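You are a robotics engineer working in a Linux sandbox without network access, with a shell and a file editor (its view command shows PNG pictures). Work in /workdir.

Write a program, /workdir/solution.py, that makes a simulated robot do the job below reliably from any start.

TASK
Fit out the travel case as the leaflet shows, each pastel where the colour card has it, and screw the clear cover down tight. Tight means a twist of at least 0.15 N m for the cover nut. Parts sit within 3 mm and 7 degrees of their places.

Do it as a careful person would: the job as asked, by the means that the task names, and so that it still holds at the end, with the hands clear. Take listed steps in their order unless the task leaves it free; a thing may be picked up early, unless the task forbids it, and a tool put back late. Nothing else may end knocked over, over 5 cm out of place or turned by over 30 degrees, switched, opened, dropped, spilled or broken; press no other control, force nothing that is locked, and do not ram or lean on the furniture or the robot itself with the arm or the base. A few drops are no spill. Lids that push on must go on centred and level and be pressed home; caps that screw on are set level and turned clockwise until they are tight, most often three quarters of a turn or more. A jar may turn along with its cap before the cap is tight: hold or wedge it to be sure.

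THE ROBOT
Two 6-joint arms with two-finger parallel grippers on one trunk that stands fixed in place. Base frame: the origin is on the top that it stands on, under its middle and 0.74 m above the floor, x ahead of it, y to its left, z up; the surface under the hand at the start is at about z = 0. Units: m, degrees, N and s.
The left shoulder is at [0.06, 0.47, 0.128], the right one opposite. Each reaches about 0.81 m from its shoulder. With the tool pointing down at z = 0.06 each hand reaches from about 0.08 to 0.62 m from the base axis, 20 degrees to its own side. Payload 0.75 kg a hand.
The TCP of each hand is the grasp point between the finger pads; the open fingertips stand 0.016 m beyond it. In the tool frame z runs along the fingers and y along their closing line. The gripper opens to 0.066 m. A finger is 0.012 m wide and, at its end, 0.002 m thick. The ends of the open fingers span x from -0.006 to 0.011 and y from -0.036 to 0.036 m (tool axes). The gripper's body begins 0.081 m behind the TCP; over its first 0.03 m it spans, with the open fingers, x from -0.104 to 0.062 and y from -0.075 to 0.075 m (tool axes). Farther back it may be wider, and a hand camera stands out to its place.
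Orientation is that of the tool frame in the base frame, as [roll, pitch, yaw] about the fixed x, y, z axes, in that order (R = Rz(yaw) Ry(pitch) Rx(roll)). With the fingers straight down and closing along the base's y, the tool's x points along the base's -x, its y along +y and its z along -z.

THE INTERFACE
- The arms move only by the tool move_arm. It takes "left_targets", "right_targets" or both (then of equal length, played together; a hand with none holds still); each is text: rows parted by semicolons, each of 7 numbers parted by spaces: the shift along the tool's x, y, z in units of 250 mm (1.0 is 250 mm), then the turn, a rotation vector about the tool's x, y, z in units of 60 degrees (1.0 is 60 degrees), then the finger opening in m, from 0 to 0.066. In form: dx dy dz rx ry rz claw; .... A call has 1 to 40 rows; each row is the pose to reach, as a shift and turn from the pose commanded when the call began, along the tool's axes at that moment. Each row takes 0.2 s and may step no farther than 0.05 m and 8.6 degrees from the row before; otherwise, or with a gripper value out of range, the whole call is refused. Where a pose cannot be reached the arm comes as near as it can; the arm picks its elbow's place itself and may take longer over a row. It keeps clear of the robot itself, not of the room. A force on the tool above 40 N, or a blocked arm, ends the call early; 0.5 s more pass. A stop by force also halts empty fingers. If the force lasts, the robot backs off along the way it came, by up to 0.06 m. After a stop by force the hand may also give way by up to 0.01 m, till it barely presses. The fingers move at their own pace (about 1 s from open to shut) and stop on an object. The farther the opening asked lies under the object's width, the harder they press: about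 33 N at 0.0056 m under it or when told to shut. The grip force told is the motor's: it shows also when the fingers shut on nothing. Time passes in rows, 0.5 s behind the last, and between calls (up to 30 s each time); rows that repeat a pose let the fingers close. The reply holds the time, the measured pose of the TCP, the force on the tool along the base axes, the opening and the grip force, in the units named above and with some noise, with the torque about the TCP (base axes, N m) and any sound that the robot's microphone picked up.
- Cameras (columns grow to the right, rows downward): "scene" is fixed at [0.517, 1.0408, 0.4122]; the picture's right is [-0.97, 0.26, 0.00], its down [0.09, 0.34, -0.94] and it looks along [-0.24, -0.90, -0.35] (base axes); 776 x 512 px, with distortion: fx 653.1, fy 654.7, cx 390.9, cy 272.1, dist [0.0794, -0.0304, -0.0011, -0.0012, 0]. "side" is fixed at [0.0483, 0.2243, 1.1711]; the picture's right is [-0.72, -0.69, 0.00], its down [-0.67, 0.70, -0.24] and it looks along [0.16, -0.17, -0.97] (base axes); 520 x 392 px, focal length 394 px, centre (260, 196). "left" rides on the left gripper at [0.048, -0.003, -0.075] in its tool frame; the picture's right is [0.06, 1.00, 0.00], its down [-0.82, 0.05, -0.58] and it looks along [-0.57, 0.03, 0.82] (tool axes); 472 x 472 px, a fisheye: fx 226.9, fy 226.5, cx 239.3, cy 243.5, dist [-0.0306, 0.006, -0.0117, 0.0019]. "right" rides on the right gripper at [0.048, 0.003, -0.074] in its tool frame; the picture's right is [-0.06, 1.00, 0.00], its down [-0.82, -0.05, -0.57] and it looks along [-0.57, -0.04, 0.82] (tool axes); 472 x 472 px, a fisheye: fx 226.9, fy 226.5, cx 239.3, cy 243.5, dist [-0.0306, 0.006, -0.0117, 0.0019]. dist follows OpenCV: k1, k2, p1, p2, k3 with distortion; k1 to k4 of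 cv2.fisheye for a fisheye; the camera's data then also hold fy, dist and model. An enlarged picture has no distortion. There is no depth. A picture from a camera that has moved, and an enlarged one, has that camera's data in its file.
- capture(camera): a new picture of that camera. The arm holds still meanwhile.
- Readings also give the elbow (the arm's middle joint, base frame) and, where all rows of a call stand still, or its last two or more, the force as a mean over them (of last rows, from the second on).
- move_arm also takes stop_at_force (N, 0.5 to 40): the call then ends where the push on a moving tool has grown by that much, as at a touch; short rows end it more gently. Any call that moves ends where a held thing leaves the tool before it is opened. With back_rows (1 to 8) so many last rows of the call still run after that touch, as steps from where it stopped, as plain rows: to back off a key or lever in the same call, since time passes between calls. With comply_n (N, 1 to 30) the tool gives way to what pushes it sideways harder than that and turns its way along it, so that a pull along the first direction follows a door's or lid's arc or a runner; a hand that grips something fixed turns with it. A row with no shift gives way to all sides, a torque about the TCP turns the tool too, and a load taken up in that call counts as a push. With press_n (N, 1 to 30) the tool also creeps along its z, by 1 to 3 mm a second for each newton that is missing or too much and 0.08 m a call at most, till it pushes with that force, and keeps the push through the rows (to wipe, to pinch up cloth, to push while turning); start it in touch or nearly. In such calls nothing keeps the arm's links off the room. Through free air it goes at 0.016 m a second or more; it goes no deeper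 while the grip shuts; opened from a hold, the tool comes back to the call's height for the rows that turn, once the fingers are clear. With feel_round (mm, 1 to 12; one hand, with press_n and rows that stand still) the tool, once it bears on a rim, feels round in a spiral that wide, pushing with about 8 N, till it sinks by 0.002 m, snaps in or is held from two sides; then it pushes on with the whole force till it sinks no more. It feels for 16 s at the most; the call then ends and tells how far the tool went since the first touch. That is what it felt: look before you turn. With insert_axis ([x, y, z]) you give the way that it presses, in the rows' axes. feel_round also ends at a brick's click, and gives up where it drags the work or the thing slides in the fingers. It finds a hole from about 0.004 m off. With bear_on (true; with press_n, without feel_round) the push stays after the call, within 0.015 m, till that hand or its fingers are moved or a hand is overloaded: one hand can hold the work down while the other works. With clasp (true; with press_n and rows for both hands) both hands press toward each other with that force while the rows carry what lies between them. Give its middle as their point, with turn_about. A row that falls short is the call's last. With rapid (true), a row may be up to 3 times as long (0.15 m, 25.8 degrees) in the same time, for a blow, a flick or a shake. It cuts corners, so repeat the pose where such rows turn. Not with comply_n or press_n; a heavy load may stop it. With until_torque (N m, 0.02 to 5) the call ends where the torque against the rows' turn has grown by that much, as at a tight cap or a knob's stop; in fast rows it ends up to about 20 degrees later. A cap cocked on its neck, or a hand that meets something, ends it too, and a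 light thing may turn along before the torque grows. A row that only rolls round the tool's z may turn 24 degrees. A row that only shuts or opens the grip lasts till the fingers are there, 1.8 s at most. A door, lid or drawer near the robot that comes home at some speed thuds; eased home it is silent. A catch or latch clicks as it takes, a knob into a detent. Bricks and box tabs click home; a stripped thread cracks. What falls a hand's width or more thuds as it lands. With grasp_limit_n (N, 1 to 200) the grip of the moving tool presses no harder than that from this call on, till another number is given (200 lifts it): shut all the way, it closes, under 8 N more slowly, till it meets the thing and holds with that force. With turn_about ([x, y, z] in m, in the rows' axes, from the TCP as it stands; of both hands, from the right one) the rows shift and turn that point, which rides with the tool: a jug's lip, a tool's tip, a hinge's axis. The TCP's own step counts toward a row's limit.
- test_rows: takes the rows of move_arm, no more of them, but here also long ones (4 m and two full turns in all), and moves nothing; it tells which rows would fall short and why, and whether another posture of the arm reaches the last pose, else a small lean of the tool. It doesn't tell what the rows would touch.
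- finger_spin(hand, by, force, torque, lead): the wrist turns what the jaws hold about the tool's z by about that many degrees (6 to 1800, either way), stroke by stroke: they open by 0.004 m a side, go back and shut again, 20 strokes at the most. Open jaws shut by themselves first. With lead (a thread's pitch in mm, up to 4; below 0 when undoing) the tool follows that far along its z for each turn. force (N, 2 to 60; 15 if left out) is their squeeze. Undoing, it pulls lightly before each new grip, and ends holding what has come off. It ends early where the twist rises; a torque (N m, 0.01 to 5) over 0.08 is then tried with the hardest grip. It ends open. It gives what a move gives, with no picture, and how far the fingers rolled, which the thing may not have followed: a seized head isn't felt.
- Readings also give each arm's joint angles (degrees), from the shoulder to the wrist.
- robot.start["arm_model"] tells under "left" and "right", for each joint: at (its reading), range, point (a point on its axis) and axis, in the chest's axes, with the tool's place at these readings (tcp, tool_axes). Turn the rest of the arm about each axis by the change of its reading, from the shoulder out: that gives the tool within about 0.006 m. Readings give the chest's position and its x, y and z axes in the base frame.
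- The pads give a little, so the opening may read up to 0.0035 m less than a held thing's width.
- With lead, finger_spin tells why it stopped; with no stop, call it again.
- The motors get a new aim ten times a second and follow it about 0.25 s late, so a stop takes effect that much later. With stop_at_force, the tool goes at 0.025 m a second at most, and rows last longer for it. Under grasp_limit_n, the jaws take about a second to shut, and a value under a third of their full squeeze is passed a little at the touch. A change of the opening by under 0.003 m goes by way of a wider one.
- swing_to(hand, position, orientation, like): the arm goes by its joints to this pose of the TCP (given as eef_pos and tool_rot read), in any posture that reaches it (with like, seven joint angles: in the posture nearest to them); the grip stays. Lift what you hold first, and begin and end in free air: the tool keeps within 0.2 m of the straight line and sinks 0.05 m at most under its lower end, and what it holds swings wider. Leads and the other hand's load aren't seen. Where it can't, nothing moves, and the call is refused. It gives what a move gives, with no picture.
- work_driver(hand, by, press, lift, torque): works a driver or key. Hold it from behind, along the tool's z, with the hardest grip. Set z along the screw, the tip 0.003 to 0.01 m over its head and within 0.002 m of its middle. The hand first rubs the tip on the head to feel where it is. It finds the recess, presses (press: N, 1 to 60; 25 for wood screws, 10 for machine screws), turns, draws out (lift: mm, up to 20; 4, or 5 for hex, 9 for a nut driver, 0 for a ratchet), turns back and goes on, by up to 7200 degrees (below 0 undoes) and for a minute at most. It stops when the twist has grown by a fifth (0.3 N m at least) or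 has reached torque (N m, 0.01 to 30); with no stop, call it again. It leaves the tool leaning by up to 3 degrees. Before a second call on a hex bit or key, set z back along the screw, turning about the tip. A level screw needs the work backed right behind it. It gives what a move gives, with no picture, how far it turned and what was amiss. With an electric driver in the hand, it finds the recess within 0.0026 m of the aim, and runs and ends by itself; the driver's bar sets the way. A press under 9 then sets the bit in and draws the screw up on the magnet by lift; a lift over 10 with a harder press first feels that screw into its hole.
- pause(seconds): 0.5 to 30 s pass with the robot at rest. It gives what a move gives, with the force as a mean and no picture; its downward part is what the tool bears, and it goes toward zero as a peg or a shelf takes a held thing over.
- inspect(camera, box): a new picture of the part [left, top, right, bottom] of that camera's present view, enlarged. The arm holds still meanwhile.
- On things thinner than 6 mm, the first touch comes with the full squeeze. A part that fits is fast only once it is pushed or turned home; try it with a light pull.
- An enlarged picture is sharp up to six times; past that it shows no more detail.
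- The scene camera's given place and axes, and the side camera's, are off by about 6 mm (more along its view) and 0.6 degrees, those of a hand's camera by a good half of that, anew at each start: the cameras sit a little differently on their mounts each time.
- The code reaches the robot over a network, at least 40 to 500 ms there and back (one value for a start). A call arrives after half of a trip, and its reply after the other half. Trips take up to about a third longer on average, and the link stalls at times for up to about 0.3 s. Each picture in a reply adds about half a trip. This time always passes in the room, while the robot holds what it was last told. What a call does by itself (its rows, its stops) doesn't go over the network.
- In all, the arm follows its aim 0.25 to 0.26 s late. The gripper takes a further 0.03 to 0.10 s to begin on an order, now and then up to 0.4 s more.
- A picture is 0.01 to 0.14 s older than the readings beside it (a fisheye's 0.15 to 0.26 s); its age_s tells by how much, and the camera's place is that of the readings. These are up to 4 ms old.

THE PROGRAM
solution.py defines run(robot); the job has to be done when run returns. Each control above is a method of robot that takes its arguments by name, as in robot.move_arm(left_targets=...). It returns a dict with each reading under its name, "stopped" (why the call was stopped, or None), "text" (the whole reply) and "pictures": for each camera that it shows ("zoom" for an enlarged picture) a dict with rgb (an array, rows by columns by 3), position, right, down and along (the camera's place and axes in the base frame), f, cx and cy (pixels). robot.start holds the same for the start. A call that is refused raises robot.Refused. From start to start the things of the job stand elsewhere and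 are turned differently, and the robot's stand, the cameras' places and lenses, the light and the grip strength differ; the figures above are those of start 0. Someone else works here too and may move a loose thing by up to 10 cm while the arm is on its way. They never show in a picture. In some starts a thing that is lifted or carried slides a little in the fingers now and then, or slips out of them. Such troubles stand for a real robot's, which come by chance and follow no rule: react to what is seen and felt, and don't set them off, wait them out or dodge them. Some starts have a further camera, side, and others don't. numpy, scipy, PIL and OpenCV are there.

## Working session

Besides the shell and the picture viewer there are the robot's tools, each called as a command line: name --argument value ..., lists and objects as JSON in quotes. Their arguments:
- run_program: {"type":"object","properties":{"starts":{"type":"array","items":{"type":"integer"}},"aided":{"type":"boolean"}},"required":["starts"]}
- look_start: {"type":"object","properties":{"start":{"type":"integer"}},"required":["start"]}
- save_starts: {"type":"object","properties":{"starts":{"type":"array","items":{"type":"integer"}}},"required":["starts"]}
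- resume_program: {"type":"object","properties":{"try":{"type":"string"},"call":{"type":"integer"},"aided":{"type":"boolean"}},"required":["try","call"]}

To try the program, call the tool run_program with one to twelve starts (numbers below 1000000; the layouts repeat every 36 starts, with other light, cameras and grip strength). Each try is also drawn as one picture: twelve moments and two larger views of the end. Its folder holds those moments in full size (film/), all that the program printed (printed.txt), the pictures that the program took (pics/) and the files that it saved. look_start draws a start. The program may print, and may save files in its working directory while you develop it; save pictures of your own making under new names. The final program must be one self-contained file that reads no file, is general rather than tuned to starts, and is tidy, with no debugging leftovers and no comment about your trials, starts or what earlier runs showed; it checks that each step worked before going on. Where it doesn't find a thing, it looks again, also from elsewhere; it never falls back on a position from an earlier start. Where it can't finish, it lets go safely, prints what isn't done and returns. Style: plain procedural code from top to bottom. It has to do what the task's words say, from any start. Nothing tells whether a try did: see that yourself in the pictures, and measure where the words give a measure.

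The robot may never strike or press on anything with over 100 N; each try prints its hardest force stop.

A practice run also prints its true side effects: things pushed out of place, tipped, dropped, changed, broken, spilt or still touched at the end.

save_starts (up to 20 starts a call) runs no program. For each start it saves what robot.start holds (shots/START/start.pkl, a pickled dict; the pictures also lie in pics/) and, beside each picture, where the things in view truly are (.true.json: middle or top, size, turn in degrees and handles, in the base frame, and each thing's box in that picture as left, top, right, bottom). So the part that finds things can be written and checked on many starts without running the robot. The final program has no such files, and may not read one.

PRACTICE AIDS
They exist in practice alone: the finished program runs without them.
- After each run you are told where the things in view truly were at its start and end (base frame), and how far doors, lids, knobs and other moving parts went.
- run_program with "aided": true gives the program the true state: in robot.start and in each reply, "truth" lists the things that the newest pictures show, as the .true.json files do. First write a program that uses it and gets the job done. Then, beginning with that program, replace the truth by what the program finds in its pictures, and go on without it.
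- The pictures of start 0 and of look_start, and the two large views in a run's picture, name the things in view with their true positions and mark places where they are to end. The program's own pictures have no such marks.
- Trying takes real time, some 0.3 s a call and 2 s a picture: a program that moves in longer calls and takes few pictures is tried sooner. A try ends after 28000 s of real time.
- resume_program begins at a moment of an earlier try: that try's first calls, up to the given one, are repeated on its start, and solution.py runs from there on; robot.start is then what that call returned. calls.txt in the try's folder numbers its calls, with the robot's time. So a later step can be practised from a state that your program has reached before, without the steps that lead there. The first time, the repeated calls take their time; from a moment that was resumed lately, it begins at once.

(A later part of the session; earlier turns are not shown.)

run_program --starts '[41001,41114,41227,41340,41453]'

```text
start 41001: the program ran to its end; ended at 1363 s after 985 calls; force stops 0; side effects: none; picture: runs/048_start41001/film.png
truly, at the start (base frame, m): case divider middle [0.196, 0.1, 0.015], turned 0.0 degrees; case divider middle [0.23, 0.1, 0.015], turned 0.0 degrees; case divider middle [0.264, 0.1, 0.015], turned 0.0 degrees; yellow half stick middle [0.503, -0.091, 0.008], turned -7.0 degrees; orange half stick middle [0.49, -0.405, 0.008], turned -144.0 degrees; red half stick middle [0.504, -0.313, 0.008], turned -179.0 degrees; pink half stick middle [0.436, -0.081, 0.008], turned 180.0 degrees; purple half stick middle [0.126, -0.139, 0.008], turned 14.0 degrees; blue half stick middle [0.248, -0.37, 0.008], turned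 18.0 degrees; teal half stick middle [0.051, -0.133, 0.008], turned 25.0 degrees; green half stick middle [0.411, -0.298, 0.012], turned 104.0 degrees; brown half stick middle [0.107, 0.03, 0.008], turned -87.0 degrees; white half stick middle [0.499, 0.123, 0.008], turned 84.0 degrees; grey half stick middle [0.303, -0.116, 0.012], turned 49.0 degrees; black half stick middle [0.322, -0.278, 0.012], turned -179.0 degrees; clear case cover middle [0.324, 0.432, 0.011], turned -159.0 degrees
truly, at the end (base frame, m): case divider middle [0.196, 0.1, 0.015], turned 0.0 degrees; case divider middle [0.23, 0.1, 0.015], turned 0.0 degrees; case divider middle [0.264, 0.1, 0.015], turned 0.0 degrees; yellow half stick middle [0.503, -0.091, 0.008], turned -7.0 degrees; orange half stick middle [0.49, -0.405, 0.008], turned -144.0 degrees; red half stick middle [0.504, -0.313, 0.008], turned -179.0 degrees; pink half stick middle [0.436, -0.081, 0.008], turned 180.0 degrees; purple half stick middle [0.126, -0.139, 0.008], turned 14.0 degrees; blue half stick middle [0.248, -0.37, 0.008], turned 18.0 degrees; teal half stick middle [0.051, -0.133, 0.008], turned 25.0 degrees; green half stick middle [0.411, -0.298, 0.012], turned 104.0 degrees; brown half stick middle [0.107, 0.03, 0.008], turned -87.0 degrees; white half stick middle [0.499, 0.123, 0.008], turned 84.0 degrees; grey half stick middle [0.303, -0.116, 0.012], turned 49.0 degrees; black half stick middle [0.322, -0.278, 0.012], turned -179.0 degrees; clear case cover middle [0.385, 0.1, 0.041], turned 90.0 degrees

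start 41114: the program ran to its end; ended at 474 s after 278 calls; force stops 0; side effects: none; picture: runs/048_start41114/film.png
truly, at the start (base frame, m): case divider middle [0.196, 0.0, 0.015], turned 0.0 degrees; case divider middle [0.23, 0.0, 0.015], turned 0.0 degrees; case divider middle [0.264, 0.0, 0.015], turned 0.0 degrees; yellow half stick middle [0.492, -0.309, 0.008], turned 21.0 degrees; orange half stick middle [0.311, -0.373, 0.012], turned 59.0 degrees; red half stick middle [0.126, -0.102, 0.008], turned 1.0 degrees; pink half stick middle [0.353, -0.494, 0.008], turned 165.0 degrees; purple half stick middle [0.261, -0.304, 0.012], turned 171.0 degrees; blue half stick middle [0.109, -0.266, 0.008], turned -2.0 degrees; teal half stick middle [0.274, -0.218, 0.012], turned 115.0 degrees; green half stick middle [0.335, -0.202, 0.012], turned -180.0 degrees; brown half stick middle [0.216, -0.492, 0.008], turned 133.0 degrees; white half stick middle [0.068, -0.097, 0.008], turned 120.0 degrees; grey half stick middle [0.563, -0.45, 0.008], turned 123.0 degrees; black half stick middle [0.492, -0.244, 0.008], turned -44.0 degrees; clear case cover middle [0.326, 0.388, 0.011], turned -169.0 degrees
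truly, at the end (base frame, m): case divider middle [0.196, 0.0, 0.015], turned 0.0 degrees; case divider middle [0.23, 0.0, 0.015], turned 0.0 degrees; case divider middle [0.264, 0.0, 0.015], turned 0.0 degrees; yellow half stick middle [0.492, -0.309, 0.008], turned 21.0 degrees; orange half stick middle [0.311, -0.373, 0.012], turned 59.0 degrees; red half stick middle [0.126, -0.102, 0.008], turned 1.0 degrees; pink half stick middle [0.353, -0.494, 0.008], turned 165.0 degrees; purple half stick middle [0.261, -0.304, 0.012], turned 171.0 degrees; blue half stick middle [0.109, -0.266, 0.008], turned -2.0 degrees; teal half stick middle [0.274, -0.218, 0.012], turned 115.0 degrees; green half stick middle [0.335, -0.202, 0.012], turned -180.0 degrees; brown half stick middle [0.216, -0.492, 0.008], turned 133.0 degrees; white half stick middle [0.068, -0.097, 0.008], turned 120.0 degrees; grey half stick middle [0.563, -0.45, 0.008], turned 123.0 degrees; black half stick middle [0.492, -0.244, 0.008], turned -44.0 degrees; clear case cover middle [0.385, 0.001, 0.041], turned -90.0 degrees

start 41227: the program ran to its end; ended at 2668 s after 2039 calls; force stops 0; side effects: none; picture: runs/048_start41227/film.png
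truly, at the start (base frame, m): case divider middle [0.196, 0.1, 0.015], turned 0.0 degrees; case divider middle [0.23, 0.1, 0.015], turned 0.0 degrees; case divider middle [0.264, 0.1, 0.015], turned 0.0 degrees; yellow half stick middle [0.276, -0.214, 0.012], turned -25.0 degrees; orange half stick middle [0.429, -0.399, 0.008], turned -158.0 degrees; red half stick middle [0.26, -0.396, 0.008], turned 71.0 degrees; pink half stick middle [0.549, -0.072, 0.008], turned 123.0 degrees; purple half stick middle [0.191, -0.026, 0.008], turned 55.0 degrees; blue half stick middle [0.103, -0.083, 0.008], turned 169.0 degrees; teal half stick middle [0.347, -0.2, 0.012], turned -178.0 degrees; green half stick middle [0.174, -0.106, 0.008], turned -102.0 degrees; brown half stick middle [0.096, -0.214, 0.008], turned 137.0 degrees; white half stick middle [0.465, -0.098, 0.008], turned -113.0 degrees; grey half stick middle [0.145, 0.254, 0.008], turned -156.0 degrees; black half stick middle [0.54, -0.305, 0.008], turned -167.0 degrees; clear case cover middle [0.31, 0.458, 0.011], turned 119.0 degrees
truly, at the end (base frame, m): case divider middle [0.196, 0.1, 0.015], turned 0.0 degrees; case divider middle [0.23, 0.1, 0.015], turned 0.0 degrees; case divider middle [0.264, 0.1, 0.015], turned 0.0 degrees; yellow half stick middle [0.276, -0.214, 0.012], turned -25.0 degrees; orange half stick middle [0.429, -0.399, 0.008], turned -158.0 degrees; red half stick middle [0.26, -0.396, 0.008], turned 71.0 degrees; pink half stick middle [0.549, -0.072, 0.008], turned 123.0 degrees; purple half stick middle [0.191, -0.026, 0.008], turned 55.0 degrees; blue half stick middle [0.103, -0.083, 0.008], turned 169.0 degrees; teal half stick middle [0.347, -0.2, 0.012],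 turned -178.0 degrees; green half stick middle [0.174, -0.106, 0.008], turned -102.0 degrees; brown half stick middle [0.096, -0.214, 0.008], turned 137.0 degrees; white half stick middle [0.465, -0.098, 0.008], turned -113.0 degrees; grey half stick middle [0.145, 0.254, 0.008], turned -156.0 degrees; black half stick middle [0.54, -0.305, 0.008], turned -167.0 degrees; clear case cover middle [0.388, 0.098, 0.041], turned -30.0 degrees
Stopped: the cover does not go home. Not done: the cover, nut 1, nut 2, divider 1, divider 2, divider 3, pastel 1 of bay 1, pastel 2 of bay 1, pastel 3 of bay 1, pastel 1 of bay 2, pastel 2 of bay 2, pastel 3 of bay 2, pastel 1 of bay 3, pastel 2 of bay 3, pastel 3 of bay 3, pastel 1 of bay 4, pastel 2 of bay 4, pastel 3 of bay 4.

start 41340: the program ran to its end; ended at 458 s after 302 calls; force stops 0; side effects: none; picture: runs/048_start41340/film.png
truly, at the start (base frame, m): case divider middle [0.196, 0.1, 0.015], turned 0.0 degrees; case divider middle [0.23, 0.1, 0.015], turned 0.0 degrees; case divider middle [0.264, 0.1, 0.015], turned 0.0 degrees; yellow half stick middle [0.135, -0.235, 0.008], turned -141.0 degrees; orange half stick middle [0.215, -0.246, 0.008], turned 78.0 degrees; red half stick middle [0.104, -0.038, 0.008], turned -58.0 degrees; pink half stick middle [0.481, -0.248, 0.008], turned -28.0 degrees; purple half stick middle [0.208, -0.089, 0.008], turned -169.0 degrees; blue half stick middle [0.47, -0.327, 0.008], turned 41.0 degrees; teal half stick middle [0.194, -0.376, 0.008], turned 49.0 degrees; green half stick middle [0.31, -0.378, 0.008], turned 105.0 degrees; brown half stick middle [0.128, 0.065, 0.008], turned -73.0 degrees; white half stick middle [0.394, -0.407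, 0.008], turned -66.0 degrees; grey half stick middle [0.486, -0.183, 0.008], turned -50.0 degrees; black half stick middle [0.137, -0.13, 0.008], turned 96.0 degrees; clear case cover middle [0.292, 0.37, 0.011], turned -175.0 degrees
truly, at the end (base frame, m): case divider middle [0.196, 0.1, 0.015], turned 0.0 degrees; case divider middle [0.23, 0.1, 0.015], turned 0.0 degrees; case divider middle [0.264, 0.1, 0.015], turned 0.0 degrees; yellow half stick middle [0.135, -0.235, 0.008], turned -141.0 degrees; orange half stick middle [0.215, -0.246, 0.008], turned 78.0 degrees; red half stick middle [0.104, -0.038, 0.008], turned -58.0 degrees; pink half stick middle [0.481, -0.248, 0.008], turned -28.0 degrees; purple half stick middle [0.208, -0.089, 0.008], turned -169.0 degrees; blue half stick middle [0.47, -0.327, 0.008], turned 41.0 degrees; teal half stick middle [0.194, -0.376, 0.008], turned 49.0 degrees; green half stick middle [0.31, -0.378, 0.008], turned 105.0 degrees; brown half stick middle [0.128, 0.065, 0.008], turned -73.0 degrees; white half stick middle [0.394, -0.407, 0.008], turned -66.0 degrees; grey half stick middle [0.486, -0.183, 0.008], turned -50.0 degrees; black half stick middle [0.137, -0.13, 0.008], turned 96.0 degrees; clear case cover middle [0.385, 0.098, 0.041], turned -90.0 degrees

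start 41453: the program ran to its end; ended at 3113 s after 2176 calls; force stops 0; side effects: none; picture: runs/048_start41453/film.png
truly, at the start (base frame, m): case divider middle [0.196, 0.1, 0.015], turned 0.0 degrees; case divider middle [0.23, 0.1, 0.015], turned 0.0 degrees; case divider middle [0.264, 0.1, 0.015], turned 0.0 degrees; yellow half stick middle [0.538, -0.082, 0.008], turned 32.0 degrees; orange half stick middle [0.195, -0.017, 0.008], turned 2.0 degrees; red half stick middle [0.062, -0.081, 0.008], turned 66.0 degrees; pink half stick middle [0.54, -0.143, 0.008], turned 0.0 degrees; purple half stick middle [0.556, -0.201, 0.008], turned 76.0 degrees; blue half stick middle [0.334, -0.078, 0.008], turned -8.0 degrees; teal half stick middle [0.549, -0.323, 0.008], turned -148.0 degrees; green half stick middle [0.287, -0.228, 0.012], turned 23.0 degrees; brown half stick middle [0.179, -0.301, 0.008], turned -26.0 degrees; white half stick middle [0.127, -0.245, 0.008], turned -152.0 degrees; grey half stick middle [0.41, -0.394, 0.008], turned -42.0 degrees; black half stick middle [0.478, -0.39, 0.008], turned -111.0 degrees; clear case cover middle [0.339, 0.476, 0.011], turned 106.0 degrees
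truly, at the end (base frame, m): case divider middle [0.196, 0.1, 0.015], turned 0.0 degrees; case divider middle [0.23, 0.1, 0.015], turned 0.0 degrees; case divider middle [0.264, 0.1, 0.015], turned 0.0 degrees; yellow half stick middle [0.538, -0.082, 0.008], turned 32.0 degrees; orange half stick middle [0.195, -0.017, 0.008], turned 2.0 degrees; red half stick middle [0.062, -0.081, 0.008], turned 66.0 degrees; pink half stick middle [0.54, -0.143, 0.008], turned 0.0 degrees; purple half stick middle [0.556, -0.201, 0.008], turned 76.0 degrees; blue half stick middle [0.334, -0.078, 0.008], turned -8.0 degrees; teal half stick middle [0.549, -0.323, 0.008], turned -148.0 degrees; green half stick middle [0.287, -0.228, 0.012], turned 23.0 degrees; brown half stick middle [0.179, -0.301, 0.008], turned -26.0 degrees; white half stick middle [0.127, -0.245, 0.008], turned -152.0 degrees; grey half stick middle [0.41, -0.394, 0.008], turned -42.0 degrees; black half stick middle [0.478, -0.39, 0.008], turned -111.0 degrees; clear case cover middle [0.388, 0.096, 0.041], turned 150.0 degrees
Stopped: the cover does not go home. Not done: the cover, nut 1, nut 2, divider 1, divider 2, divider 3, pastel 1 of bay 1, pastel 2 of bay 1, pastel 3 of bay 1, pastel 1 of bay 2, pastel 2 of bay 2, pastel 3 of bay 2, pastel 1 of bay 3, pastel 2 of bay 3, pastel 3 of bay 3, pastel 1 of bay 4, pastel 2 of bay 4, pastel 3 of bay 4.
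```

```bash
cd /workdir && for d in runs/047*; do echo == $d; grep -a 'XERR\|cover score\|haze\|SEAT\|LEFT\|TROUBLE\|PLAN\|STOPPED' $d/dbg.txt | cut -c1-90 | head -24; done
```

```text
== runs/047*grep: runs/047*/dbg.txt: No such file or directory
```

```bash
cd /workdir; for d in runs/048_*; do echo == $d; grep -a 'XERR\|haze\|SEAT\|LEFT\|TROUBLE' $d/dbg.txt | cut -c1-200 | head -20; done
```

```text
== runs/048_start41001
47 XERR 30
81 LEFT cover 16.3
101 LEFT cover 15.4
105 TROUBLE the cover does not go home
148 XERR 30
185 LEFT cover 17.0
199 LEFT cover 16.5
214 LEFT cover 16.8
227 LEFT cover 16.6
242 LEFT cover 16.6
242 TROUBLE the cover does not go home
286 XERR 30
315 LEFT cover 16.8
331 LEFT cover 16.6
350 LEFT cover 16.8
367 LEFT cover 16.8
381 LEFT cover 16.7
381 TROUBLE the cover does not go home
425 XERR 30
457 LEFT cover 16.5
== runs/048_start41114
47 XERR -30
77 LEFT cover 16.4
98 LEFT cover 16.6
117 LEFT cover 16.3
143 LEFT cover 16.7
163 LEFT cover 9.3
193 LEFT cover 9.8
198 TROUBLE the cover does not go home
242 XERR 0
271 LEFT cover 0.6
277 haze [73.41 66.49 62.69]
277 SEAT cover 0.89 [ 1.18 -0.89 -0.02 -0.29  0.23 -0.07]
== runs/048_start41227
47 XERR 60
78 LEFT cover 0.8
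83 haze [69.21 14.53  6.79]
83 SEAT cover 0.86 [-2.3  -1.08  0.12 -0.44 -0.18 29.95]
83 TROUBLE not seated
118 LEFT cover 0.9
123 haze [68.71 13.72  6.41]
123 SEAT cover 0.89 [-0.58 -0.96  0.19 -0.18  0.08 30.03]
123 TROUBLE not seated
156 LEFT cover 0.9
161 haze [75.72 15.07  8.21]
161 SEAT cover 0.88 [ 1.08 -0.67  0.12 -0.28 -0.02 30.13]
161 TROUBLE not seated
201 LEFT cover 17.0
219 LEFT cover 16.5
238 LEFT cover 16.8
255 LEFT cover 16.4
276 LEFT cover 16.6
294 LEFT cover 16.8
294 TROUBLE the cover does not go home
== runs/048_start41340
47 XERR -60
59 TROUBLE the cover slipped out of the fingers
95 XERR -60
130 LEFT cover 0.9
135 haze [91.96 29.42  8.13]
135 SEAT cover 0.9 [ 0.2  -1.06  0.13 -0.17  0.55 29.85]
135 TROUBLE not seated
172 LEFT cover 9.8
202 LEFT cover 16.7
217 LEFT cover 16.6
236 LEFT cover 9.6
259 LEFT cover 0.8
264 haze [102.6   94.22  10.58]
264 SEAT cover 0.9 [-1.98 -1.48  0.12 -0.11  0.23 30.37]
264 TROUBLE not seated
296 LEFT cover 0.7
301 haze [99.15 91.13 95.96]
301 SEAT cover 0.87 [-0.99 -0.44  0.22 -0.52  0.4  -0.03]
== runs/048_start41453
47 XERR 90
76 LEFT cover 0.6
81 haze [83.72 15.46 11.36]
81 SEAT cover 0.88 [ 1.26  1.3   0.22  0.04 -0.   29.81]
81 TROUBLE not seated
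116 LEFT cover 0.8
121 haze [84.42 15.8  12.47]
121 SEAT cover 0.91 [ 0.02 -0.17  0.3   0.13 -0.3  30.15]
121 TROUBLE not seated
154 LEFT cover 16.9
172 LEFT cover 9.5
197 LEFT cover 16.7
216 LEFT cover 16.9
235 LEFT cover 16.9
235 TROUBLE the cover does not go home
310 LEFT cover 16.6
334 LEFT cover 16.8
353 LEFT cover 17.1
368 LEFT cover 16.9
390 LEFT cover 17.0
```

```bash
cd /workdir; cat src/80_handle.py
```

```text
# ---------------------------------------------------------------- measuring a part from close by

def tipped_nut(view, guess):
    """What a close view shows of a nut near this pose, if it leans, lies on its side or stands on its head. Each way
    to lie is judged by its edges and by how much brass its outline takes in."""
    view, fits = look_closely(view, apply(guess, NUT_MIDDLE), 0.055), []
    yellow = np.log((view["image"][..., 1] + 8) / (view["image"][..., 2] + 8))
    brass = np.tanh(8 * (yellow - np.median(yellow) - 0.4)) * (view["free"] > 0)
    for tilt, yaw in [(0, 0), (0, 90), (180, 0), *itertools.product((46, 90), range(0, 360, 20))]:
        middle = apply(tipped(tilt), NUT_MIDDLE)
        spots = grid(*guess[:2, 3:] + np.arange(-30, 31) * MM, guess[2, 3] + middle[2])
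        depth = ndimage.gaussian_filter(sample(brass, project(view, spots)), 7, mode="constant", cval=-1)
        expected = flat(*spots.reshape(-1, 3)[depth.argmax()], yaw_of(guess) + yaw * DEG) @ shift(*-middle)
        fit = fit_pose([view], tipped_shape(tilt), expected, spread([2, 2, 0.7], [0.3, 0.3, 8]), (10,))
        parts = [np.r_[ring_edges(radius, foot, 24), ring_edges(radius, top, 24)][:, :3] for radius, foot, top in (NUT_COLLAR, NUT_BODY)]
        taken_in = brass[masked(view, [apply(fit["pose"] @ tipped(tilt), part) for part in parts])["free"] == 0].sum()
        fits.append({**fit, "tilt": tilt, "merit": fit["count"] * (fit["share"] - 0.25) * max(taken_in, 0) ** 4})
    fit = max(fits, key=lambda fit: fit["merit"])
    dbg_fit("lie %d " % fit["tilt"] + str([round(100 * max(f["merit"] for f in fits if f["tilt"] == t) / (fit["merit"] + 1)) for t in (0, 46, 90, 180)]), [view], tipped_shape(fit["tilt"]), fit, guess)  #D
    return {"tilt": fit["tilt"], "pose": fit["pose"], "evidence": 2 * fit["share"]} if fit["tilt"] and fit["share"] > 0.38 else {"tilt": 0}


def look_at(world, arm, thing):
    """Find the thing's pose anew from above it. Tells whether it lies about as it was thought to."""
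    view, kind = look(arm), thing["kind"]
    doubt = spread([4, 4, 0.7], [0.3, 0.3, 3 if kind == "divider" else 8])
    guesses = [(0, 0)] if kind == "divider" else [(0, 0), *ring_edges(8 * MM, 0, 4)[:, :2]]
    seen = max((recognise([view], kind, thing["pose"] @ shift(*guess), doubt) for guess in guesses), key=lambda seen: seen["evidence"])
    dbg_fit(kind, [view], SHAPE[kind], {"count": 0, "share": seen["evidence"], "pose": seen["pose"]}, thing["pose"]); dbg("   colour", seen.get("colour"))  #D
    if kind == "nut":
        seen.update(tipped_nut(view, thing["pose"] if thing.get("tilt") else seen["pose"]))
    if seen["evidence"] < 0.6:
        world["vacant"].append(thing["pose"])
        raise Trouble(f"the {kind} is not where it was")
    if kind == "cover":
        seen["pose"] = flat(*seen["pose"][:3, 3], yaw_of(thing["pose"]))
    elif kind == "pastel":
        seen["colour"] = (seen["colour"] + thing["colour"]) / 2
    as_thought = seen.get("tilt", 0) == thing.get("tilt", 0) and abs(yaw_of(inv(thing["pose"]) @ seen["pose"])) < 25 * DEG
    thing.update(seen)
    return as_thought


def zoom_in(view, kind, pose):
    size = SIZE[MARK[kind]]
    return look_closely(view, apply(pose, size * [0, 0, 0.7]), 0.5 * size[0] + 10 * MM)


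def case_as_seen(world, view, kind, pose):
    """The case's pose in a view in which a part at this pose hides some of it."""
    seen = sight_case(world, masked(view, [points_on(MARK[kind], pose)]), world["case"], spread(2, 0.5), (4,))
    return world["case"] if seen is None else seen


def side_view(world, arm, case, pose):
    """What the other hand sees of the divider that this one holds at the pose. The case's edges place its camera."""
    other = other_arm(world, arm)
    other["opening"] = OPEN
    post = within_reach(other, down(pose[0, 3], pose[1, 3] + 0.28 * other["side"], 0.15, -90 * DEG * other["side"], 15 * DEG))
    follow(other, way_through(other, [tool_of(other), post]))
    view = look_closely(look(other), np.r_[case[0, 3], pose[1, 3], CASE_TOP], 0.085)
    view = masked(view, [apply(tool_of(arm), body) for body in hand_bodies(arm["width"])])
    fit = fit_pose([masked(view, [points_on("divider", pose)])], case_shape(world), case, spread(2, 0.3), (14, 4))
    dbg_fit("sidecase", [view], case_shape(world), fit, case)  #D
    return [{**view, "camera": case @ inv(fit["pose"]) @ view["camera"]}] if fit["share"] > 0.4 else []


def fit_load(arm, view, more=()):
    """Find how the thing lies in the fingers, between which it can slide and swivel."""
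    thing = arm["load"]
    kind, expected = thing["kind"], view["tool"] @ thing["gripped"]
    closing = abs(thing["gripped"][1, :3])
    if kind == "pastel":
        views, doubt = [view], spread(2.5 - 2.2 * closing, 0.4 + 1.6 * closing)
        fits = [fit_pose(views, SHAPE[kind], expected @ shift(z=slid * MM), doubt, searches)
                for slid in (0, -5, 4) for searches in ((15, 5), (4,))]
        fit = max(fits, key=lambda fit: fit["share"] + contrast(view, fit["pose"], kind) - norm((fit["pose"] - expected)[:3, 3]) / 0.05)
    else:
        views = [zoom_in(view, kind, expected), *more]
        doubt = spread([4, 0.1, 3], [0.05, 5, 0.3]) if kind == "divider" else spread(2.5 - 2 * closing, 1.5 + 3 * closing)
        fit = fit_pose(views, SHAPE[kind], expected, doubt, (48, 14, 5))
    for view in views: dbg_fit("held " + kind, [view], SHAPE[kind], fit, expected)  #D
    if fit["share"] > 0.4:
        thing["held"] = inv(tool_of(arm)) @ fit["pose"]


def resting_poses(kind):
    """How a thing may come to rest at its seat: home, or with an end or a side or all of it on the rim."""
    rows = {"pastel": [(4, 0, 3.4, 0, 8), (7, 0, 3.4, 0, 8), (10, 0, 3.4, 0, 8), (0, 3, 3.5, 26, 0), (0, 6, 6, 0, 0)],
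            "divider": [(0, 0, 6, 0, 5), (2, 0, 11.5, 0, 10.5), (0, 2, 23, 0, 0)],
            "cover": [(0, 0, 8.5, 0, 3.5), (2, 0, 17, 0, 0)], "nut": [(0, 0, z, 0, 0) for z in (3, 6, 14)]}[kind]
    middle = shift(z=SIZE[kind][2] / 2)
    return [np.eye(4)] + [middle @ twist(spread([side * x, side * y, z], [side * roll, -side * pitch, 0])) @ inv(middle)
                          for x, y, z, roll, pitch in rows for side in (1, -1)]


def cover_skew(world, view):
    """The knob looks the same every 30 degrees, but a cover that lies so far askew leaves a corner of the case without
    its haze. Gives that turn, or none."""
    darkest = []
    for y in (0, 110, -110):
        pixels = project(view, apply(world["case"], grid(np.arange(-60, -29, 2) * MM, np.arange(y - 20, y + 21, 2) * MM, CASE_TOP)))
        darkest.append(np.percentile(np.where(sample(view["free"], pixels) > 2, sample(view["image"], pixels).min(2), 255), 10))
    dbg("haze", np.array(darkest))  #D
    return turn("z", (0, -30, 30)[np.argmin(np.multiply(darkest, (0.58, 1, 1)))] * DEG)


def look_at_seat(world, arm, thing, seat):
    """Find the pose of a thing that was set on its seat, from above and then aslant across its length, which tells
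    heights. The case's edges place the camera while no cover lies on them. Gives the shift and the turn from the seat."""
    kind, goal = thing["kind"], world["case"] @ seat
    views = [look(arm)]
    arm["opening"], yaw = OPEN, -90 * DEG * arm["side"] * (kind == "divider")
    travel(world, arm, within_reach(arm, flat(*goal[:2, 3], 0, yaw) @ down(-0.03, 0, TRAVEL_HEIGHT, 0, 20 * DEG)))
    views.append(look(arm))
    if kind != "nut":
        views = [{**view, "camera": world["case"] @ inv(case_as_seen(world, view, kind, goal)) @ view["camera"]} for view in views]
    boxes = np.concatenate([CASE_BOXES, *world["fitted"].values()])
    fits = [fit_pose(views, lambda eye: unhidden(SHAPE[kind](eye), boxes, eye, seat @ rest), goal @ rest, spread(1, 1.2), (4,))
            for rest in resting_poses(kind)]
    fit = max(fits, key=lambda fit: fit["share"])
    for view in views: dbg_fit("seated " + kind + str([round(float(f["share"]), 2) for f in (fits[0], max(fits[1:], key=lambda f: f["share"]))]), [view], SHAPE[kind], fit, goal)  #D
    if fit["share"] < 0.45:
        raise Trouble(f"the {kind} is not at its place")
    thing["pose"] = fit["pose"] @ cover_skew(world, views[1]) if kind == "cover" else fit["pose"]
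    dbg("SEAT", kind, round(fit["share"], 2), untwist(inv(goal) @ thing["pose"]) * U)  #D
    return np.split(untwist(inv(goal) @ thing["pose"]), 2)


# ---------------------------------------------------------------- taking up and setting down

SQUEEZE = {"divider": 200, "pastel": 14, "cover": 200, "nut": 20}
ENTRY = {"divider": 23 * MM, "pastel": 6 * MM, "cover": 17 * MM, "nut": 14 * MM}
PLAY = {"divider": 0.6 * MM, "pastel": 1.2 * MM, "cover": 1.2 * MM, "nut": 0.8 * MM}
HOME = {"divider": 8 * MM, "pastel": 4 * MM, "cover": 5 * MM, "nut": 9.5 * MM}
HOVER = {"divider": 36 * MM, "pastel": 25 * MM, "cover": 31 * MM, "nut": 28 * MM}
AIMS_MM = {"divider": (0.3, 0.7, 0.7, 0, 0, 0.3), "pastel": (0, 1, -1), "cover": (0,) * 6, "nut": (0,) * 6}


def take_off_list(things, thing):
    things[:] = [other for other in things if other is not thing]


def reach_around(arm, thing, grip):
    arm["opening"] = grip["opening"]
    glide(arm, shift(z=22 * MM) @ thing["pose"] @ grip["approach"])
    if lower(arm, inv(grip["approach"]), thing["pose"], 10 * MM, 4 * MM) > 3 * MM:
        arm["setbacks"].append(tool_of(arm))
        raise Trouble(f"the fingers don't get around the {thing['kind']}")


def take_up(world, arm, thing, grip):
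    kind, held = thing["kind"], inv(grip["tool"])
    reach_around(arm, thing, grip)
    set_fingers(arm, 0, SQUEEZE[kind])
    dbg("width", arm["width"])  #D
    if not -4 * MM < arm["width"] - grip["width"] < 2 * MM or arm["width"] < 2 * MM:
        set_fingers(arm, min(max(grip["opening"], arm["width"] + 6 * MM), OPEN))
        world["vacant"].append(thing["pose"])
        raise Trouble(f"the fingers missed the {kind}")
    take_off_list(world["loose"], thing)
    arm["load"] = thing
    held[[0, 2], 3] += (inv(tool_of(arm)) @ thing["pose"] - inv(grip["approach"]))[[0, 2], 3]
    thing.update(gripped=held, held=held, grip=grip)
    if in_case(world, thing["pose"]):
        lift_out(arm, ENTRY[kind])
    elif kind == "cover":
        draw_clear(world, arm)


def let_go(world, arm):
    thing, arm["load"] = arm["load"], None
    thing["pose"] = tool_of(arm) @ thing["held"]
    world["loose"].append(thing)
    set_fingers(arm, thing["grip"]["opening"])
    rise(arm)


def lay_down(world, arm, spot):
    """Lay what the hand holds on a free spot of the table, or back where it was."""
    thing = arm["load"]
    travel(world, arm, shift(z=18 * MM) @ spot @ inv(thing["held"]))
    if thing["kind"] != "divider" and not thing.get("tilt"):
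        fit_load(arm, look(arm))
    if lower(arm, thing["held"], spot, 2 * MM, 3 * MM) > 7 * MM and spot is not thing["pose"]:
        arm["setbacks"].append(tool_of(arm))
        raise Trouble("something lies in the way")
    let_go(world, arm)
    thing["pose"] = level(thing["pose"], spot[2, 3])


def insert(world, arm, seat):
    """Line up what the hand holds with its seat, a pose in the case's frame, and lower it home. Where it catches, it is
    lifted and aimed a little differently along its length."""
    thing = arm["load"]
    kind, goal = thing["kind"], world["case"] @ seat
    for along in np.array(AIMS_MM[kind]) * np.copysign(MM, thing["gripped"][0, 0]):
        travel(world, arm, shift(z=HOVER[kind]) @ goal @ inv(thing["held"]))
        view, pose = look(arm), tool_of(arm) @ thing["held"]
        case = case_as_seen(world, view, kind, pose)
        fit_load(arm, view, side_view(world, arm, case, pose) if kind == "divider" else [])
        goal = case @ seat @ shift(along)
        off = untwist(inv(goal) @ tool_of(arm) @ thing["held"])
        dbg("line up", off * U)  #D
        if norm(off[3:5]) > 3 * DEG:
            continue
        left = lower(arm, thing["held"], goal, ENTRY[kind], PLAY[kind], SIZE[kind][0])
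        dbg("LEFT", kind, round(left / MM, 1))  #D
        if left < HOME[kind] and (kind != "nut" or left > 2 * MM):
            return
        lift_out(arm, ENTRY[kind] - left)
    raise Trouble(f"the {kind} does not go home")


# ---------------------------------------------------------------- screwing

PITCH, STROKE_END, TIGHT = 1 * MM, 155 * DEG, 0.15
AROUND_NUT = SIZE["nut"][0] + 14 * MM


def shut_on_nut(arm, squeeze):
    set_fingers(arm, 0, squeeze)
    if arm["width"] < SIZE["nut"][0] - 3 * MM:
        raise Trouble("the fingers missed the nut")
    return tool_of(arm)


def tighten(arm, centre):
    """Turn a snug nut on in small steps, gripping it hard anew as the fingers slip, well past the twist that is asked,
    as the readings are rough. Gives the twist, beyond the wrist's own friction, that it bore in three readings."""
    idle, twists = [], [0, 0]
    for along_pads in np.array([2.5, 0, -0.5, 1, 0, -0.5]) * MM:
        steer(arm, shift(*-along_pads * tool_of(arm)[:3, 0]) @ centre)
        for _ in range(2):
            roll(arm, 4 * DEG, 5)
            idle.append(arm["twist"])
        start = shut_on_nut(arm, 200)
        for _ in range(10):
            roll(arm, 4 * DEG, 5)
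            twists.append(arm["twist"])
            borne = sorted(twists)[-3] - np.mean(idle)
            if borne > 1.7 * TIGHT or apart(tool_of(arm), start) > 3 * MM:
                break
        dbg("TWISTS", LOG[-1][2][arm["name"] + "_grasp_force"], round(borne, 2), round(tool_of(arm)[2, 3] / MM, 1), (inv(tool_of(arm)) @ centre)[:2, 3] / MM, round(np.mean(idle), 2), np.array(twists[-1 - _:]) - np.mean(idle))  #D
        set_fingers(arm, AROUND_NUT)
        if not 0.6 * TIGHT < borne < 1.7 * TIGHT:
            break
    return borne


def turn_home(arm, centre):
    """Turn the nut between the fingers down, stroke by stroke, and tighten it once it seems snug. Tells whether it got tight."""
    for stroke in range(12):
        shut_on_nut(arm, SQUEEZE["nut"])
        by = STROKE_END - joints(arm, arm["reading"])[5]
        try:
            roll(arm, by, 8.4, PITCH * by / (2 * np.pi), until_torque=0.1)
            centre, snug = level(tool_of(arm), centre[2, 3]), stroke > 8
        except Trouble:
            snug = True
        dbg("stroke", tool_of(arm)[:3, 3] / MM, arm["width"], arm["twist"], arm["push"])  #D
        relief = 0.5 * MM * max(arm["push"], 0)
        set_fingers(arm, AROUND_NUT)
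        if snug:
            steer(arm, centre)
        roll(arm, -STROKE_END - joints(arm, arm["reading"])[5], 22, -relief)
        if snug and tighten(arm, centre) > 1.3 * TIGHT:
            return True
        steer(arm, centre)
    return False


def screw_down(world, arm, seat):
    """Screw down the nut that the hand has set on its stud, with the fingertips well above the cover. Tells whether it
    was felt to be tight and seen to lie on the cover."""
    nut, arm["load"] = arm["load"], None
    hold = world["case"] @ seat @ shift(z=4 * MM)
    tool = hold @ nut["grip"]["tool"]
    for attempt in range(3):
        if attempt:
            reach_around(arm, {**nut, "pose": hold}, nut["grip"])
        try:
            tight = turn_home(arm, level(tool_of(arm), tool[2, 3]))
        except Trouble:
            tight = False
            set_fingers(arm, AROUND_NUT)
        travel(world, arm, raised(tool))
        off, _ = look_at_seat(world, arm, nut, seat)
        if norm(off[:2]) > 4 * MM:
            raise Trouble("the nut is not on its stud")
        if tight and off[2] < 3.2 * MM:
            return True
    return False
```

```bash
cd /workdir; cat src/90_job.py; cat exp8.py
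```

```text
# ---------------------------------------------------------------- the job

def list_places():
    """The places to fill, in the leaflet's order, with their poses in the case's frame."""
    places = [{"kind": "divider", "name": f"divider {k + 1}", "seat": flat(0, y, SLOT_FLOOR)} for k, y in enumerate(SLOT_Y)]
    places += [{"kind": "pastel", "name": f"pastel {k % 3 + 1} of bay {k // 3 + 1}", "field": k,
                "seat": flat(x, y, POCKET_FLOOR, np.pi / 2)} for k, (y, x) in enumerate(itertools.product(BAY_Y, ROW_X))]
    places += [{"kind": "cover", "name": "the cover", "seat": flat(0, 0, CASE_TOP, np.pi / 2)}]
    return places + [{"kind": "nut", "name": f"nut {k + 1}", "seat": flat(0, y, CASE_TOP + SIZE["cover"][2])} for k, y in enumerate(STUD_Y)]


def plan(world, thing, place):
    """The arm, the grip and the goal for the thing's next move, and whether that is its last."""
    room, kind = obstacles(world, thing), thing["kind"]
    goals = [world["case"] @ place["seat"] @ turn("z", yaw * DEG) for yaw in range(0, 360, 30 if kind == "nut" else 180)]
    if thing.get("tilt"):
        firsts = holds(world, room, righting_grips(thing["tilt"]), thing["pose"])
        seconds = [(grip["cost"], arm, {**grip, "tool": grip["approach"]}) for grip in righting_grips(90) for arm in world["arms"]]
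    else:
        firsts = holds(world, room, grips(kind), thing["pose"])
        if kind == "pastel" and not firsts:
            firsts = holds(world, room, fetching_grips(), thing["pose"])
        seconds = [hold for hold in holds(world, room, grips(kind), goals[0]) if hold[2]["fits"]]
    direct = direct_move(room, [hold for hold in firsts if hold[2]["fits"]], goals)
    by_table = move_by_table(world, room, firsts, seconds) if direct[0] > 3 else [np.inf]
    dbg("PLAN", place["name"], round(direct[0], 1), round(by_table[0], 1))  #D
    if min(direct[0], by_table[0]) == np.inf:
        raise Trouble(f"no grip takes the {kind} to its place")
    return (*direct[1:], True) if direct[0] < by_table[0] + 2.5 else (*by_table[1:], False)


def check_seat(world, arm, thing, seat):
    """Tells whether the thing sits at its place. If it doesn't, it stays among the loose things."""
    off, tilt = look_at_seat(world, arm, thing, seat)
    return norm(off * [0.6, 0.6, 1]) < 2.6 * MM and norm(tilt) < 5.5 * DEG


def advance(world, place):
    """Move the part for this place once. Tells whether it is home now."""
    for arm in world["arms"]:
        if arm["load"]:
            lay_down(world, arm, arm["load"]["pose"])
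    for change in LOOKOUT_CHANGES:
        if not world["stock taken"] or not choices(world, place):
            take_stock(world, look_around(world, change))
    if not choices(world, place):
        raise Stuck(f"the {place['kind']} is nowhere in sight")
    thing = min(choices(world, place), key=lambda thing: apart(thing["pose"], world["case"] @ place["seat"]))
    arm, grip, goal, last = plan(world, thing, place)
    arm["opening"] = max(grip["opening"], 0.04)
    travel(world, arm, raised(thing["pose"] @ grip["approach"], 0.075))
    if not in_case(world, thing["pose"]) and not look_at(world, arm, thing):
        dbg("TROUBLE lies otherwise")  #D
        return False
    blocked = effort(obstacles(world, thing), arm, thing["pose"] @ grip["approach"], grip["opening"]) == np.inf
    if blocked or all(other is not thing for other in choices(world, place)):
        dbg("TROUBLE plan anew", blocked)  #D
        return False
    take_up(world, arm, thing, grip)
    if not last:
        lay_down(world, arm, goal)
        return False
    seat = inv(world["case"]) @ goal
    try:
        insert(world, arm, seat)
    except Dropped:
        # What leaves the fingers right over its seat may have fallen home, and is checked like any other part.
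        dbg("TROUBLE dropped in insert", apart(tool_of(arm) @ thing["held"], goal))  #D
        if apart(tool_of(arm) @ thing["held"], goal) > 12 * MM:
            raise
    if thing["kind"] == "nut":
        if not screw_down(world, arm, seat):
            print(f"Not done for certain: {place['name']} is on its stud, but may not be tight.")
    else:
        let_go(world, arm)
        if not check_seat(world, arm, thing, seat):
            dbg("TROUBLE not seated")  #D
            return False
    corners = points_on(MARK[thing["kind"]], place["seat"])
    world["fitted"][place["name"]] = np.r_[np.c_[corners.min(0) - MM, corners.max(0) + MM].ravel(), 0][None]
    take_off_list(world["loose"], thing)
    return True


def fill(world, place):
    """Fill a place. After any trouble the table is looked over again."""
    reason = "it does not sit right"
    for _ in range(14):
        try:
            if advance(world, place):
                return
        except (Trouble, world["refused"]) as trouble:
            dbg("TROUBLE", trouble)  #D
            reason, world["stock taken"] = trouble, False
            for arm in world["arms"]:
                if arm["load"] and isinstance(trouble, Dropped):
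                    dbg("DROPPED", (tool_of(arm) @ arm["load"]["held"])[:3, 3] / MM, arm["load"]["pose"][:3, 3] / MM, arm["width"])  #D
                    world["loose"].append(arm["load"])
                    arm["load"] = None
                    KEEP.setdefault("drop", []).append(slim(look(arm)))  #D
    raise Stuck(reason)


def run(robot):
    world = {"arms": [new_arm(name, robot) for name in ("left", "right")], "to do": list_places(), "fitted": {}, "vacant": [],
             "refused": robot.Refused}
    for arm in world["arms"]:
        note(arm, robot.start)
        lose_step(arm)
    try:
        for arm in world["arms"][::-1]:
            swing(arm, resting_pose(arm))
        get_bearings(world)
        while world["to do"]:
            fill(world, world["to do"][0])
            world["to do"].pop(0)
    except (Trouble, Stuck, robot.Refused) as trouble:
        print(f"Stopped: {trouble}. Not done: {', '.join(place['name'] for place in world['to do'])}.")
    for arm in world["arms"]:
        try:
            if arm["load"]:
                lay_down(world, arm, arm["load"]["pose"])
            park(arm)
        except (Trouble, robot.Refused) as trouble:
            print(f"The {arm['name']} hand could not get clear: {trouble}.")
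_ca=cover_around;_fill=fill
def cover_around(views,knob):
    p=_ca(views,knob);L=[(.324,.432,30),(.326,.388,-30),(.31,.458,60),(.292,.37,-60),(.339,.476,90)]
    x,y,e=min(L,key=lambda l:norm(p[:2,3]-l[:2]));e*=norm(p[:2,3]-(x,y))<.012;dbg('XERR',e);return p@turn('z',e*DEG)
def fill(world,place):
    if place['kind']!='cover':
        if not place.get('skip'): world['to do'].append({**place,'skip':1})
        return
    _fill(world,place)
```

```bash
cd /workdir; cat lib.py; cat replay.py; cat build.sh; cat sum.sh; ls runs/048_start41001 | head; ls runs/048_start41001/pics | head -20; grep -n "STUD_Y\|\"cover\":" src/50_shapes.py | head
```

```text
import pickle,sys,glob,time,os
sys.path.insert(0,'/workdir')
for _f in sorted(glob.glob('/workdir/src/*.py')): exec(compile(open(_f).read(),_f,'exec'))
from plot import panel
from mont import mont
np.set_printoptions(precision=2,suppress=True,linewidth=200)
U=np.array([1e3]*3+[180/np.pi]*3)
def overlay(view,items,z=2,crop=None):
    im=cv2.resize(view['rgb'],None,fx=z,fy=z,interpolation=cv2.INTER_CUBIC)
    fr=cv2.resize(view['free'],None,fx=z,fy=z)>0.5
    im[fr^ndimage.binary_erosion(fr)]=(255,0,255)
    for (pts),c in zip(items,[(0,255,0),(255,0,0),(0,255,255),(255,255,0)]*20):
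        for u in (project(view,pts)+.5)*z:
            if 0<=u[0]<im.shape[1] and 0<=u[1]<im.shape[0]: im[int(u[1]),int(u[0])]=c
    if crop is not None:
        c=(project(view,np.array([crop[0]]))[0]+.5)*z;return cv2.getRectSubPix(im,(crop[1],crop[1]),(float(int(c[0]))+.5,float(int(c[1]))+.5))
    return im
def shp(view,shape,pose): return apply(pose,shape(eye_in(view,pose))[:,:3])
def rd(r,h):
    T=shift(*r[h+'_eef_pos']);T[:3,:3]=Rotation.from_euler('xyz',r[h+'_tool_rot'],degrees=True).as_matrix();return T
def dbg(*a):
    if VERB[0]: print(*a)
VERB=[0];DBG=[]
def dbg_fit(name,views,shape,fit,expected):
    DBG.append((views[-1],fit,shape));dbg('fit',name,fit['count'],round(fit['share'],2),untwist(inv(expected)@fit['pose'])*U)
def loadfits(d):
    F,K=pickle.load(open(d+'/fits.pkl','rb'))
    return [(n,{**v,'free':cv2.distanceTransform(np.unpackbits(fr)[:v['rgb'][...,0].size].reshape(v['rgb'].shape[:2]),cv2.DIST_L2,3),'image':cv2.GaussianBlur(np.float32(v['rgb']),(0,0),.6)},P,T,*X) for n,v,fr,P,T,*X in F],K
def ray(v,u):
    x,y=(u[0]-v['cx'])/v['f'],(u[1]-v['cy'])/v.get('fy',v['f'])
    if v.get('model')=='fisheye': x,y=cv2.fisheye.undistortPoints(np.array([[[x,y]]],float),np.eye(3),np.array(v['dist'],float))[0,0]
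    d=v['camera'][:3,:3]@[x,y,1];return v['camera'][:3,3],d/norm(d)
def tri(obs):
    R=[ray(v,u) for v,u in obs];A=[np.eye(3)-np.outer(d,d) for o,d in R];P=np.linalg.solve(sum(A),sum(a@o for a,(o,d) in zip(A,R)));return P,[round(norm(a@(P-o))*1e3,2) for a,(o,d) in zip(A,R)]
def onz(v,u,z):
    o,d=ray(v,u);return o+d*(z-o[2])/d[2]
def fat(w,v):
    a=w['arms'][v['hand']=='right'];a['reading'],a['width']=v['reading'],v['opening'];return new_view(a,v,v['aim'])
def loadworld(s):
    d=sorted(glob.glob('/workdir/runs/01[56]_start%d'%s))[0];_,K=pickle.load(open(d+'/fits.pkl','rb'));w=K['world']
    return w,[fat(w,v) for v in K['views']],[(t,fat(w,v)) for t,v in K['close']]
SS=(0,1,3,4,5,15,17,18,24,27,31,34)
N='red orange yellow blue purple pink brown green teal black grey white'.split()
_lw=loadworld
def loadworld(s):
    w,V,C=_lw(s);w.update(pickle.load(open('/workdir/WW.pkl','rb'))[s]);return w,V,C
def plain(v):
    rgb=v['rgb'];rows,columns=np.indices(rgb.shape[:2]);field=np.pad(np.ones_like(rows)[1:-1,1:-1],1)>0
    if v.get('model')=='fisheye': field&=(np.hypot(columns-v['cx'],rows-v['cy'])<1.04*v['f'])&(rows<.87*len(rgb))
    return masked({**v,'free':field,'image':cv2.GaussianBlur(np.float32(rgb),(0,0),.6)},[apply(v['tool'],b) for b in finger_bodies(v['opening'])])
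def stretch(im):
    im=np.float32(im);g=im.mean(2);m=g>.5*np.percentile(g,80);lo,hi=np.percentile(g[m],[1,99]);return np.uint8(np.clip((im-im[m].mean(0)+g[m].mean()-lo)/(hi-lo+8)*220+20,0,255))
class Refused(Exception): pass
class Lazy:
    def __init__(s,F): s.F=F
    def __len__(s): return len(s.F)
    def __getitem__(s,i):
        n,v,fr,P,T,*X=s.F[i]
        return (n,{**v,'free':cv2.distanceTransform(np.unpackbits(fr)[:v['rgb'][...,0].size].reshape(v['rgb'].shape[:2]),cv2.DIST_L2,3),'image':cv2.GaussianBlur(np.float32(v['rgb']),(0,0),.6)},P,T,*X)
def loadfits(d):
    F,K=pickle.load(open(d+'/fits.pkl','rb'));return Lazy(F),K
from lib import *
import lib,json
from PIL import Image
def camT(p):
    T=shift(*p['position']);T[:3,:3]=Rotation.from_matrix(np.c_[p['right'],p['down'],p['along']]).as_matrix();return T
def replay(d):
    s=d.split('start')[1];st=pickle.load(open(f'shots/{s}/start.pkl','rb'))
    w={"arms":[new_arm(n,None) for n in('left','right')],"to do":list_places(),"fitted":{},"vacant":[]}
    M={h:inv(rd(st,h))@camT(st['pictures'][h]) for h in('left','right')}
    P=sorted((int(os.path.basename(f).split('_')[0]),f) for f in glob.glob(d+'/pics/*.png') if 'zoom' not in f)[4:]
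    def view(k,width=.066):
        f=dict(P)[k];h=f.split('_')[-1][:-4];p=json.load(open(f[:-3]+'json'));p['rgb']=np.array(Image.open(f).convert('RGB'))
        a=w['arms'][h=='right'];a['reading']=camT(p)@inv(M[h]);a['width']=width;return new_view(a,p)
    ks=[k for k,_ in P];it=iter(ks[16:22]);lib.travel=lambda *a:None;lib.look=lambda a:view(next(it))
    V=survey(w,[view(k) for k in ks[:16]]);take_stock(w,V);DBG.clear()
    t=''.join(f.split('_')[-1][0] for _,f in P);import re
    S=[ks[m.start():m.end()] for m in re.finditer('l'*8+'r'*8,t)]
    return w,V,view,S
#!/bin/bash
# build.sh dev [exp.py] | final
cd /workdir
join(){ for f in "$@"; do cat $f; echo; echo; done; }
if [ "$1" = final ]; then join src/*.py | grep -v '#D$' | python3 -c "import sys;print(sys.stdin.read().rstrip())" > solution.py
else (join src/*.py $2; cat dev.py) > solution.py; fi
python3 -c "import ast;ast.parse(open('/workdir/solution.py').read())" && wc -l solution.py
#!/bin/bash
for d in /workdir/runs/$1_start*/; do echo "== $(basename $d) $(tail -1 $d/dbg.txt) lineups $(grep -c 'line up' $d/dbg.txt) $(cut -c1-90 $d/printed.txt)"; grep "TROUBLE\|DROPPED\|Error\|REFUSED" $d/dbg.txt | tr -s ' ' | cut -c1-110 | head -${2:-6}; done
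calls.txt
dbg.txt
film
film.png
fits.pkl
log.pkl
pics
printed.txt
solution.py
000_left.json
000_left.png
000_right.json
000_right.png
000_scene.json
000_scene.png
000_side.json
000_side.png
005_left.json
005_left.png
007_left.json
007_left.png
010_left.json
010_left.png
012_left.json
012_left.png
015_left.json
015_left.png
017_left.json
017_left.png
6:STUD_Y = np.array([138.5, -138.5]) * MM
11:    "cover": (295, 137, 3), "tray": (212, 248, 12), "rack": (70, 88, 12)}.items()}
38:                         *[(-3, 3, y - 3, y + 3, 30.1, 47, 0) for y in STUD_Y / MM])
142:SHAPE = {"pastel": block_shape("pastel"), "divider": block_shape("divider"), "cover": knob_shape, "nut": nut_shape}
143:MARK = {"pastel": "pastel", "divider": "divider", "cover": "knob", "nut": "nut"}
```

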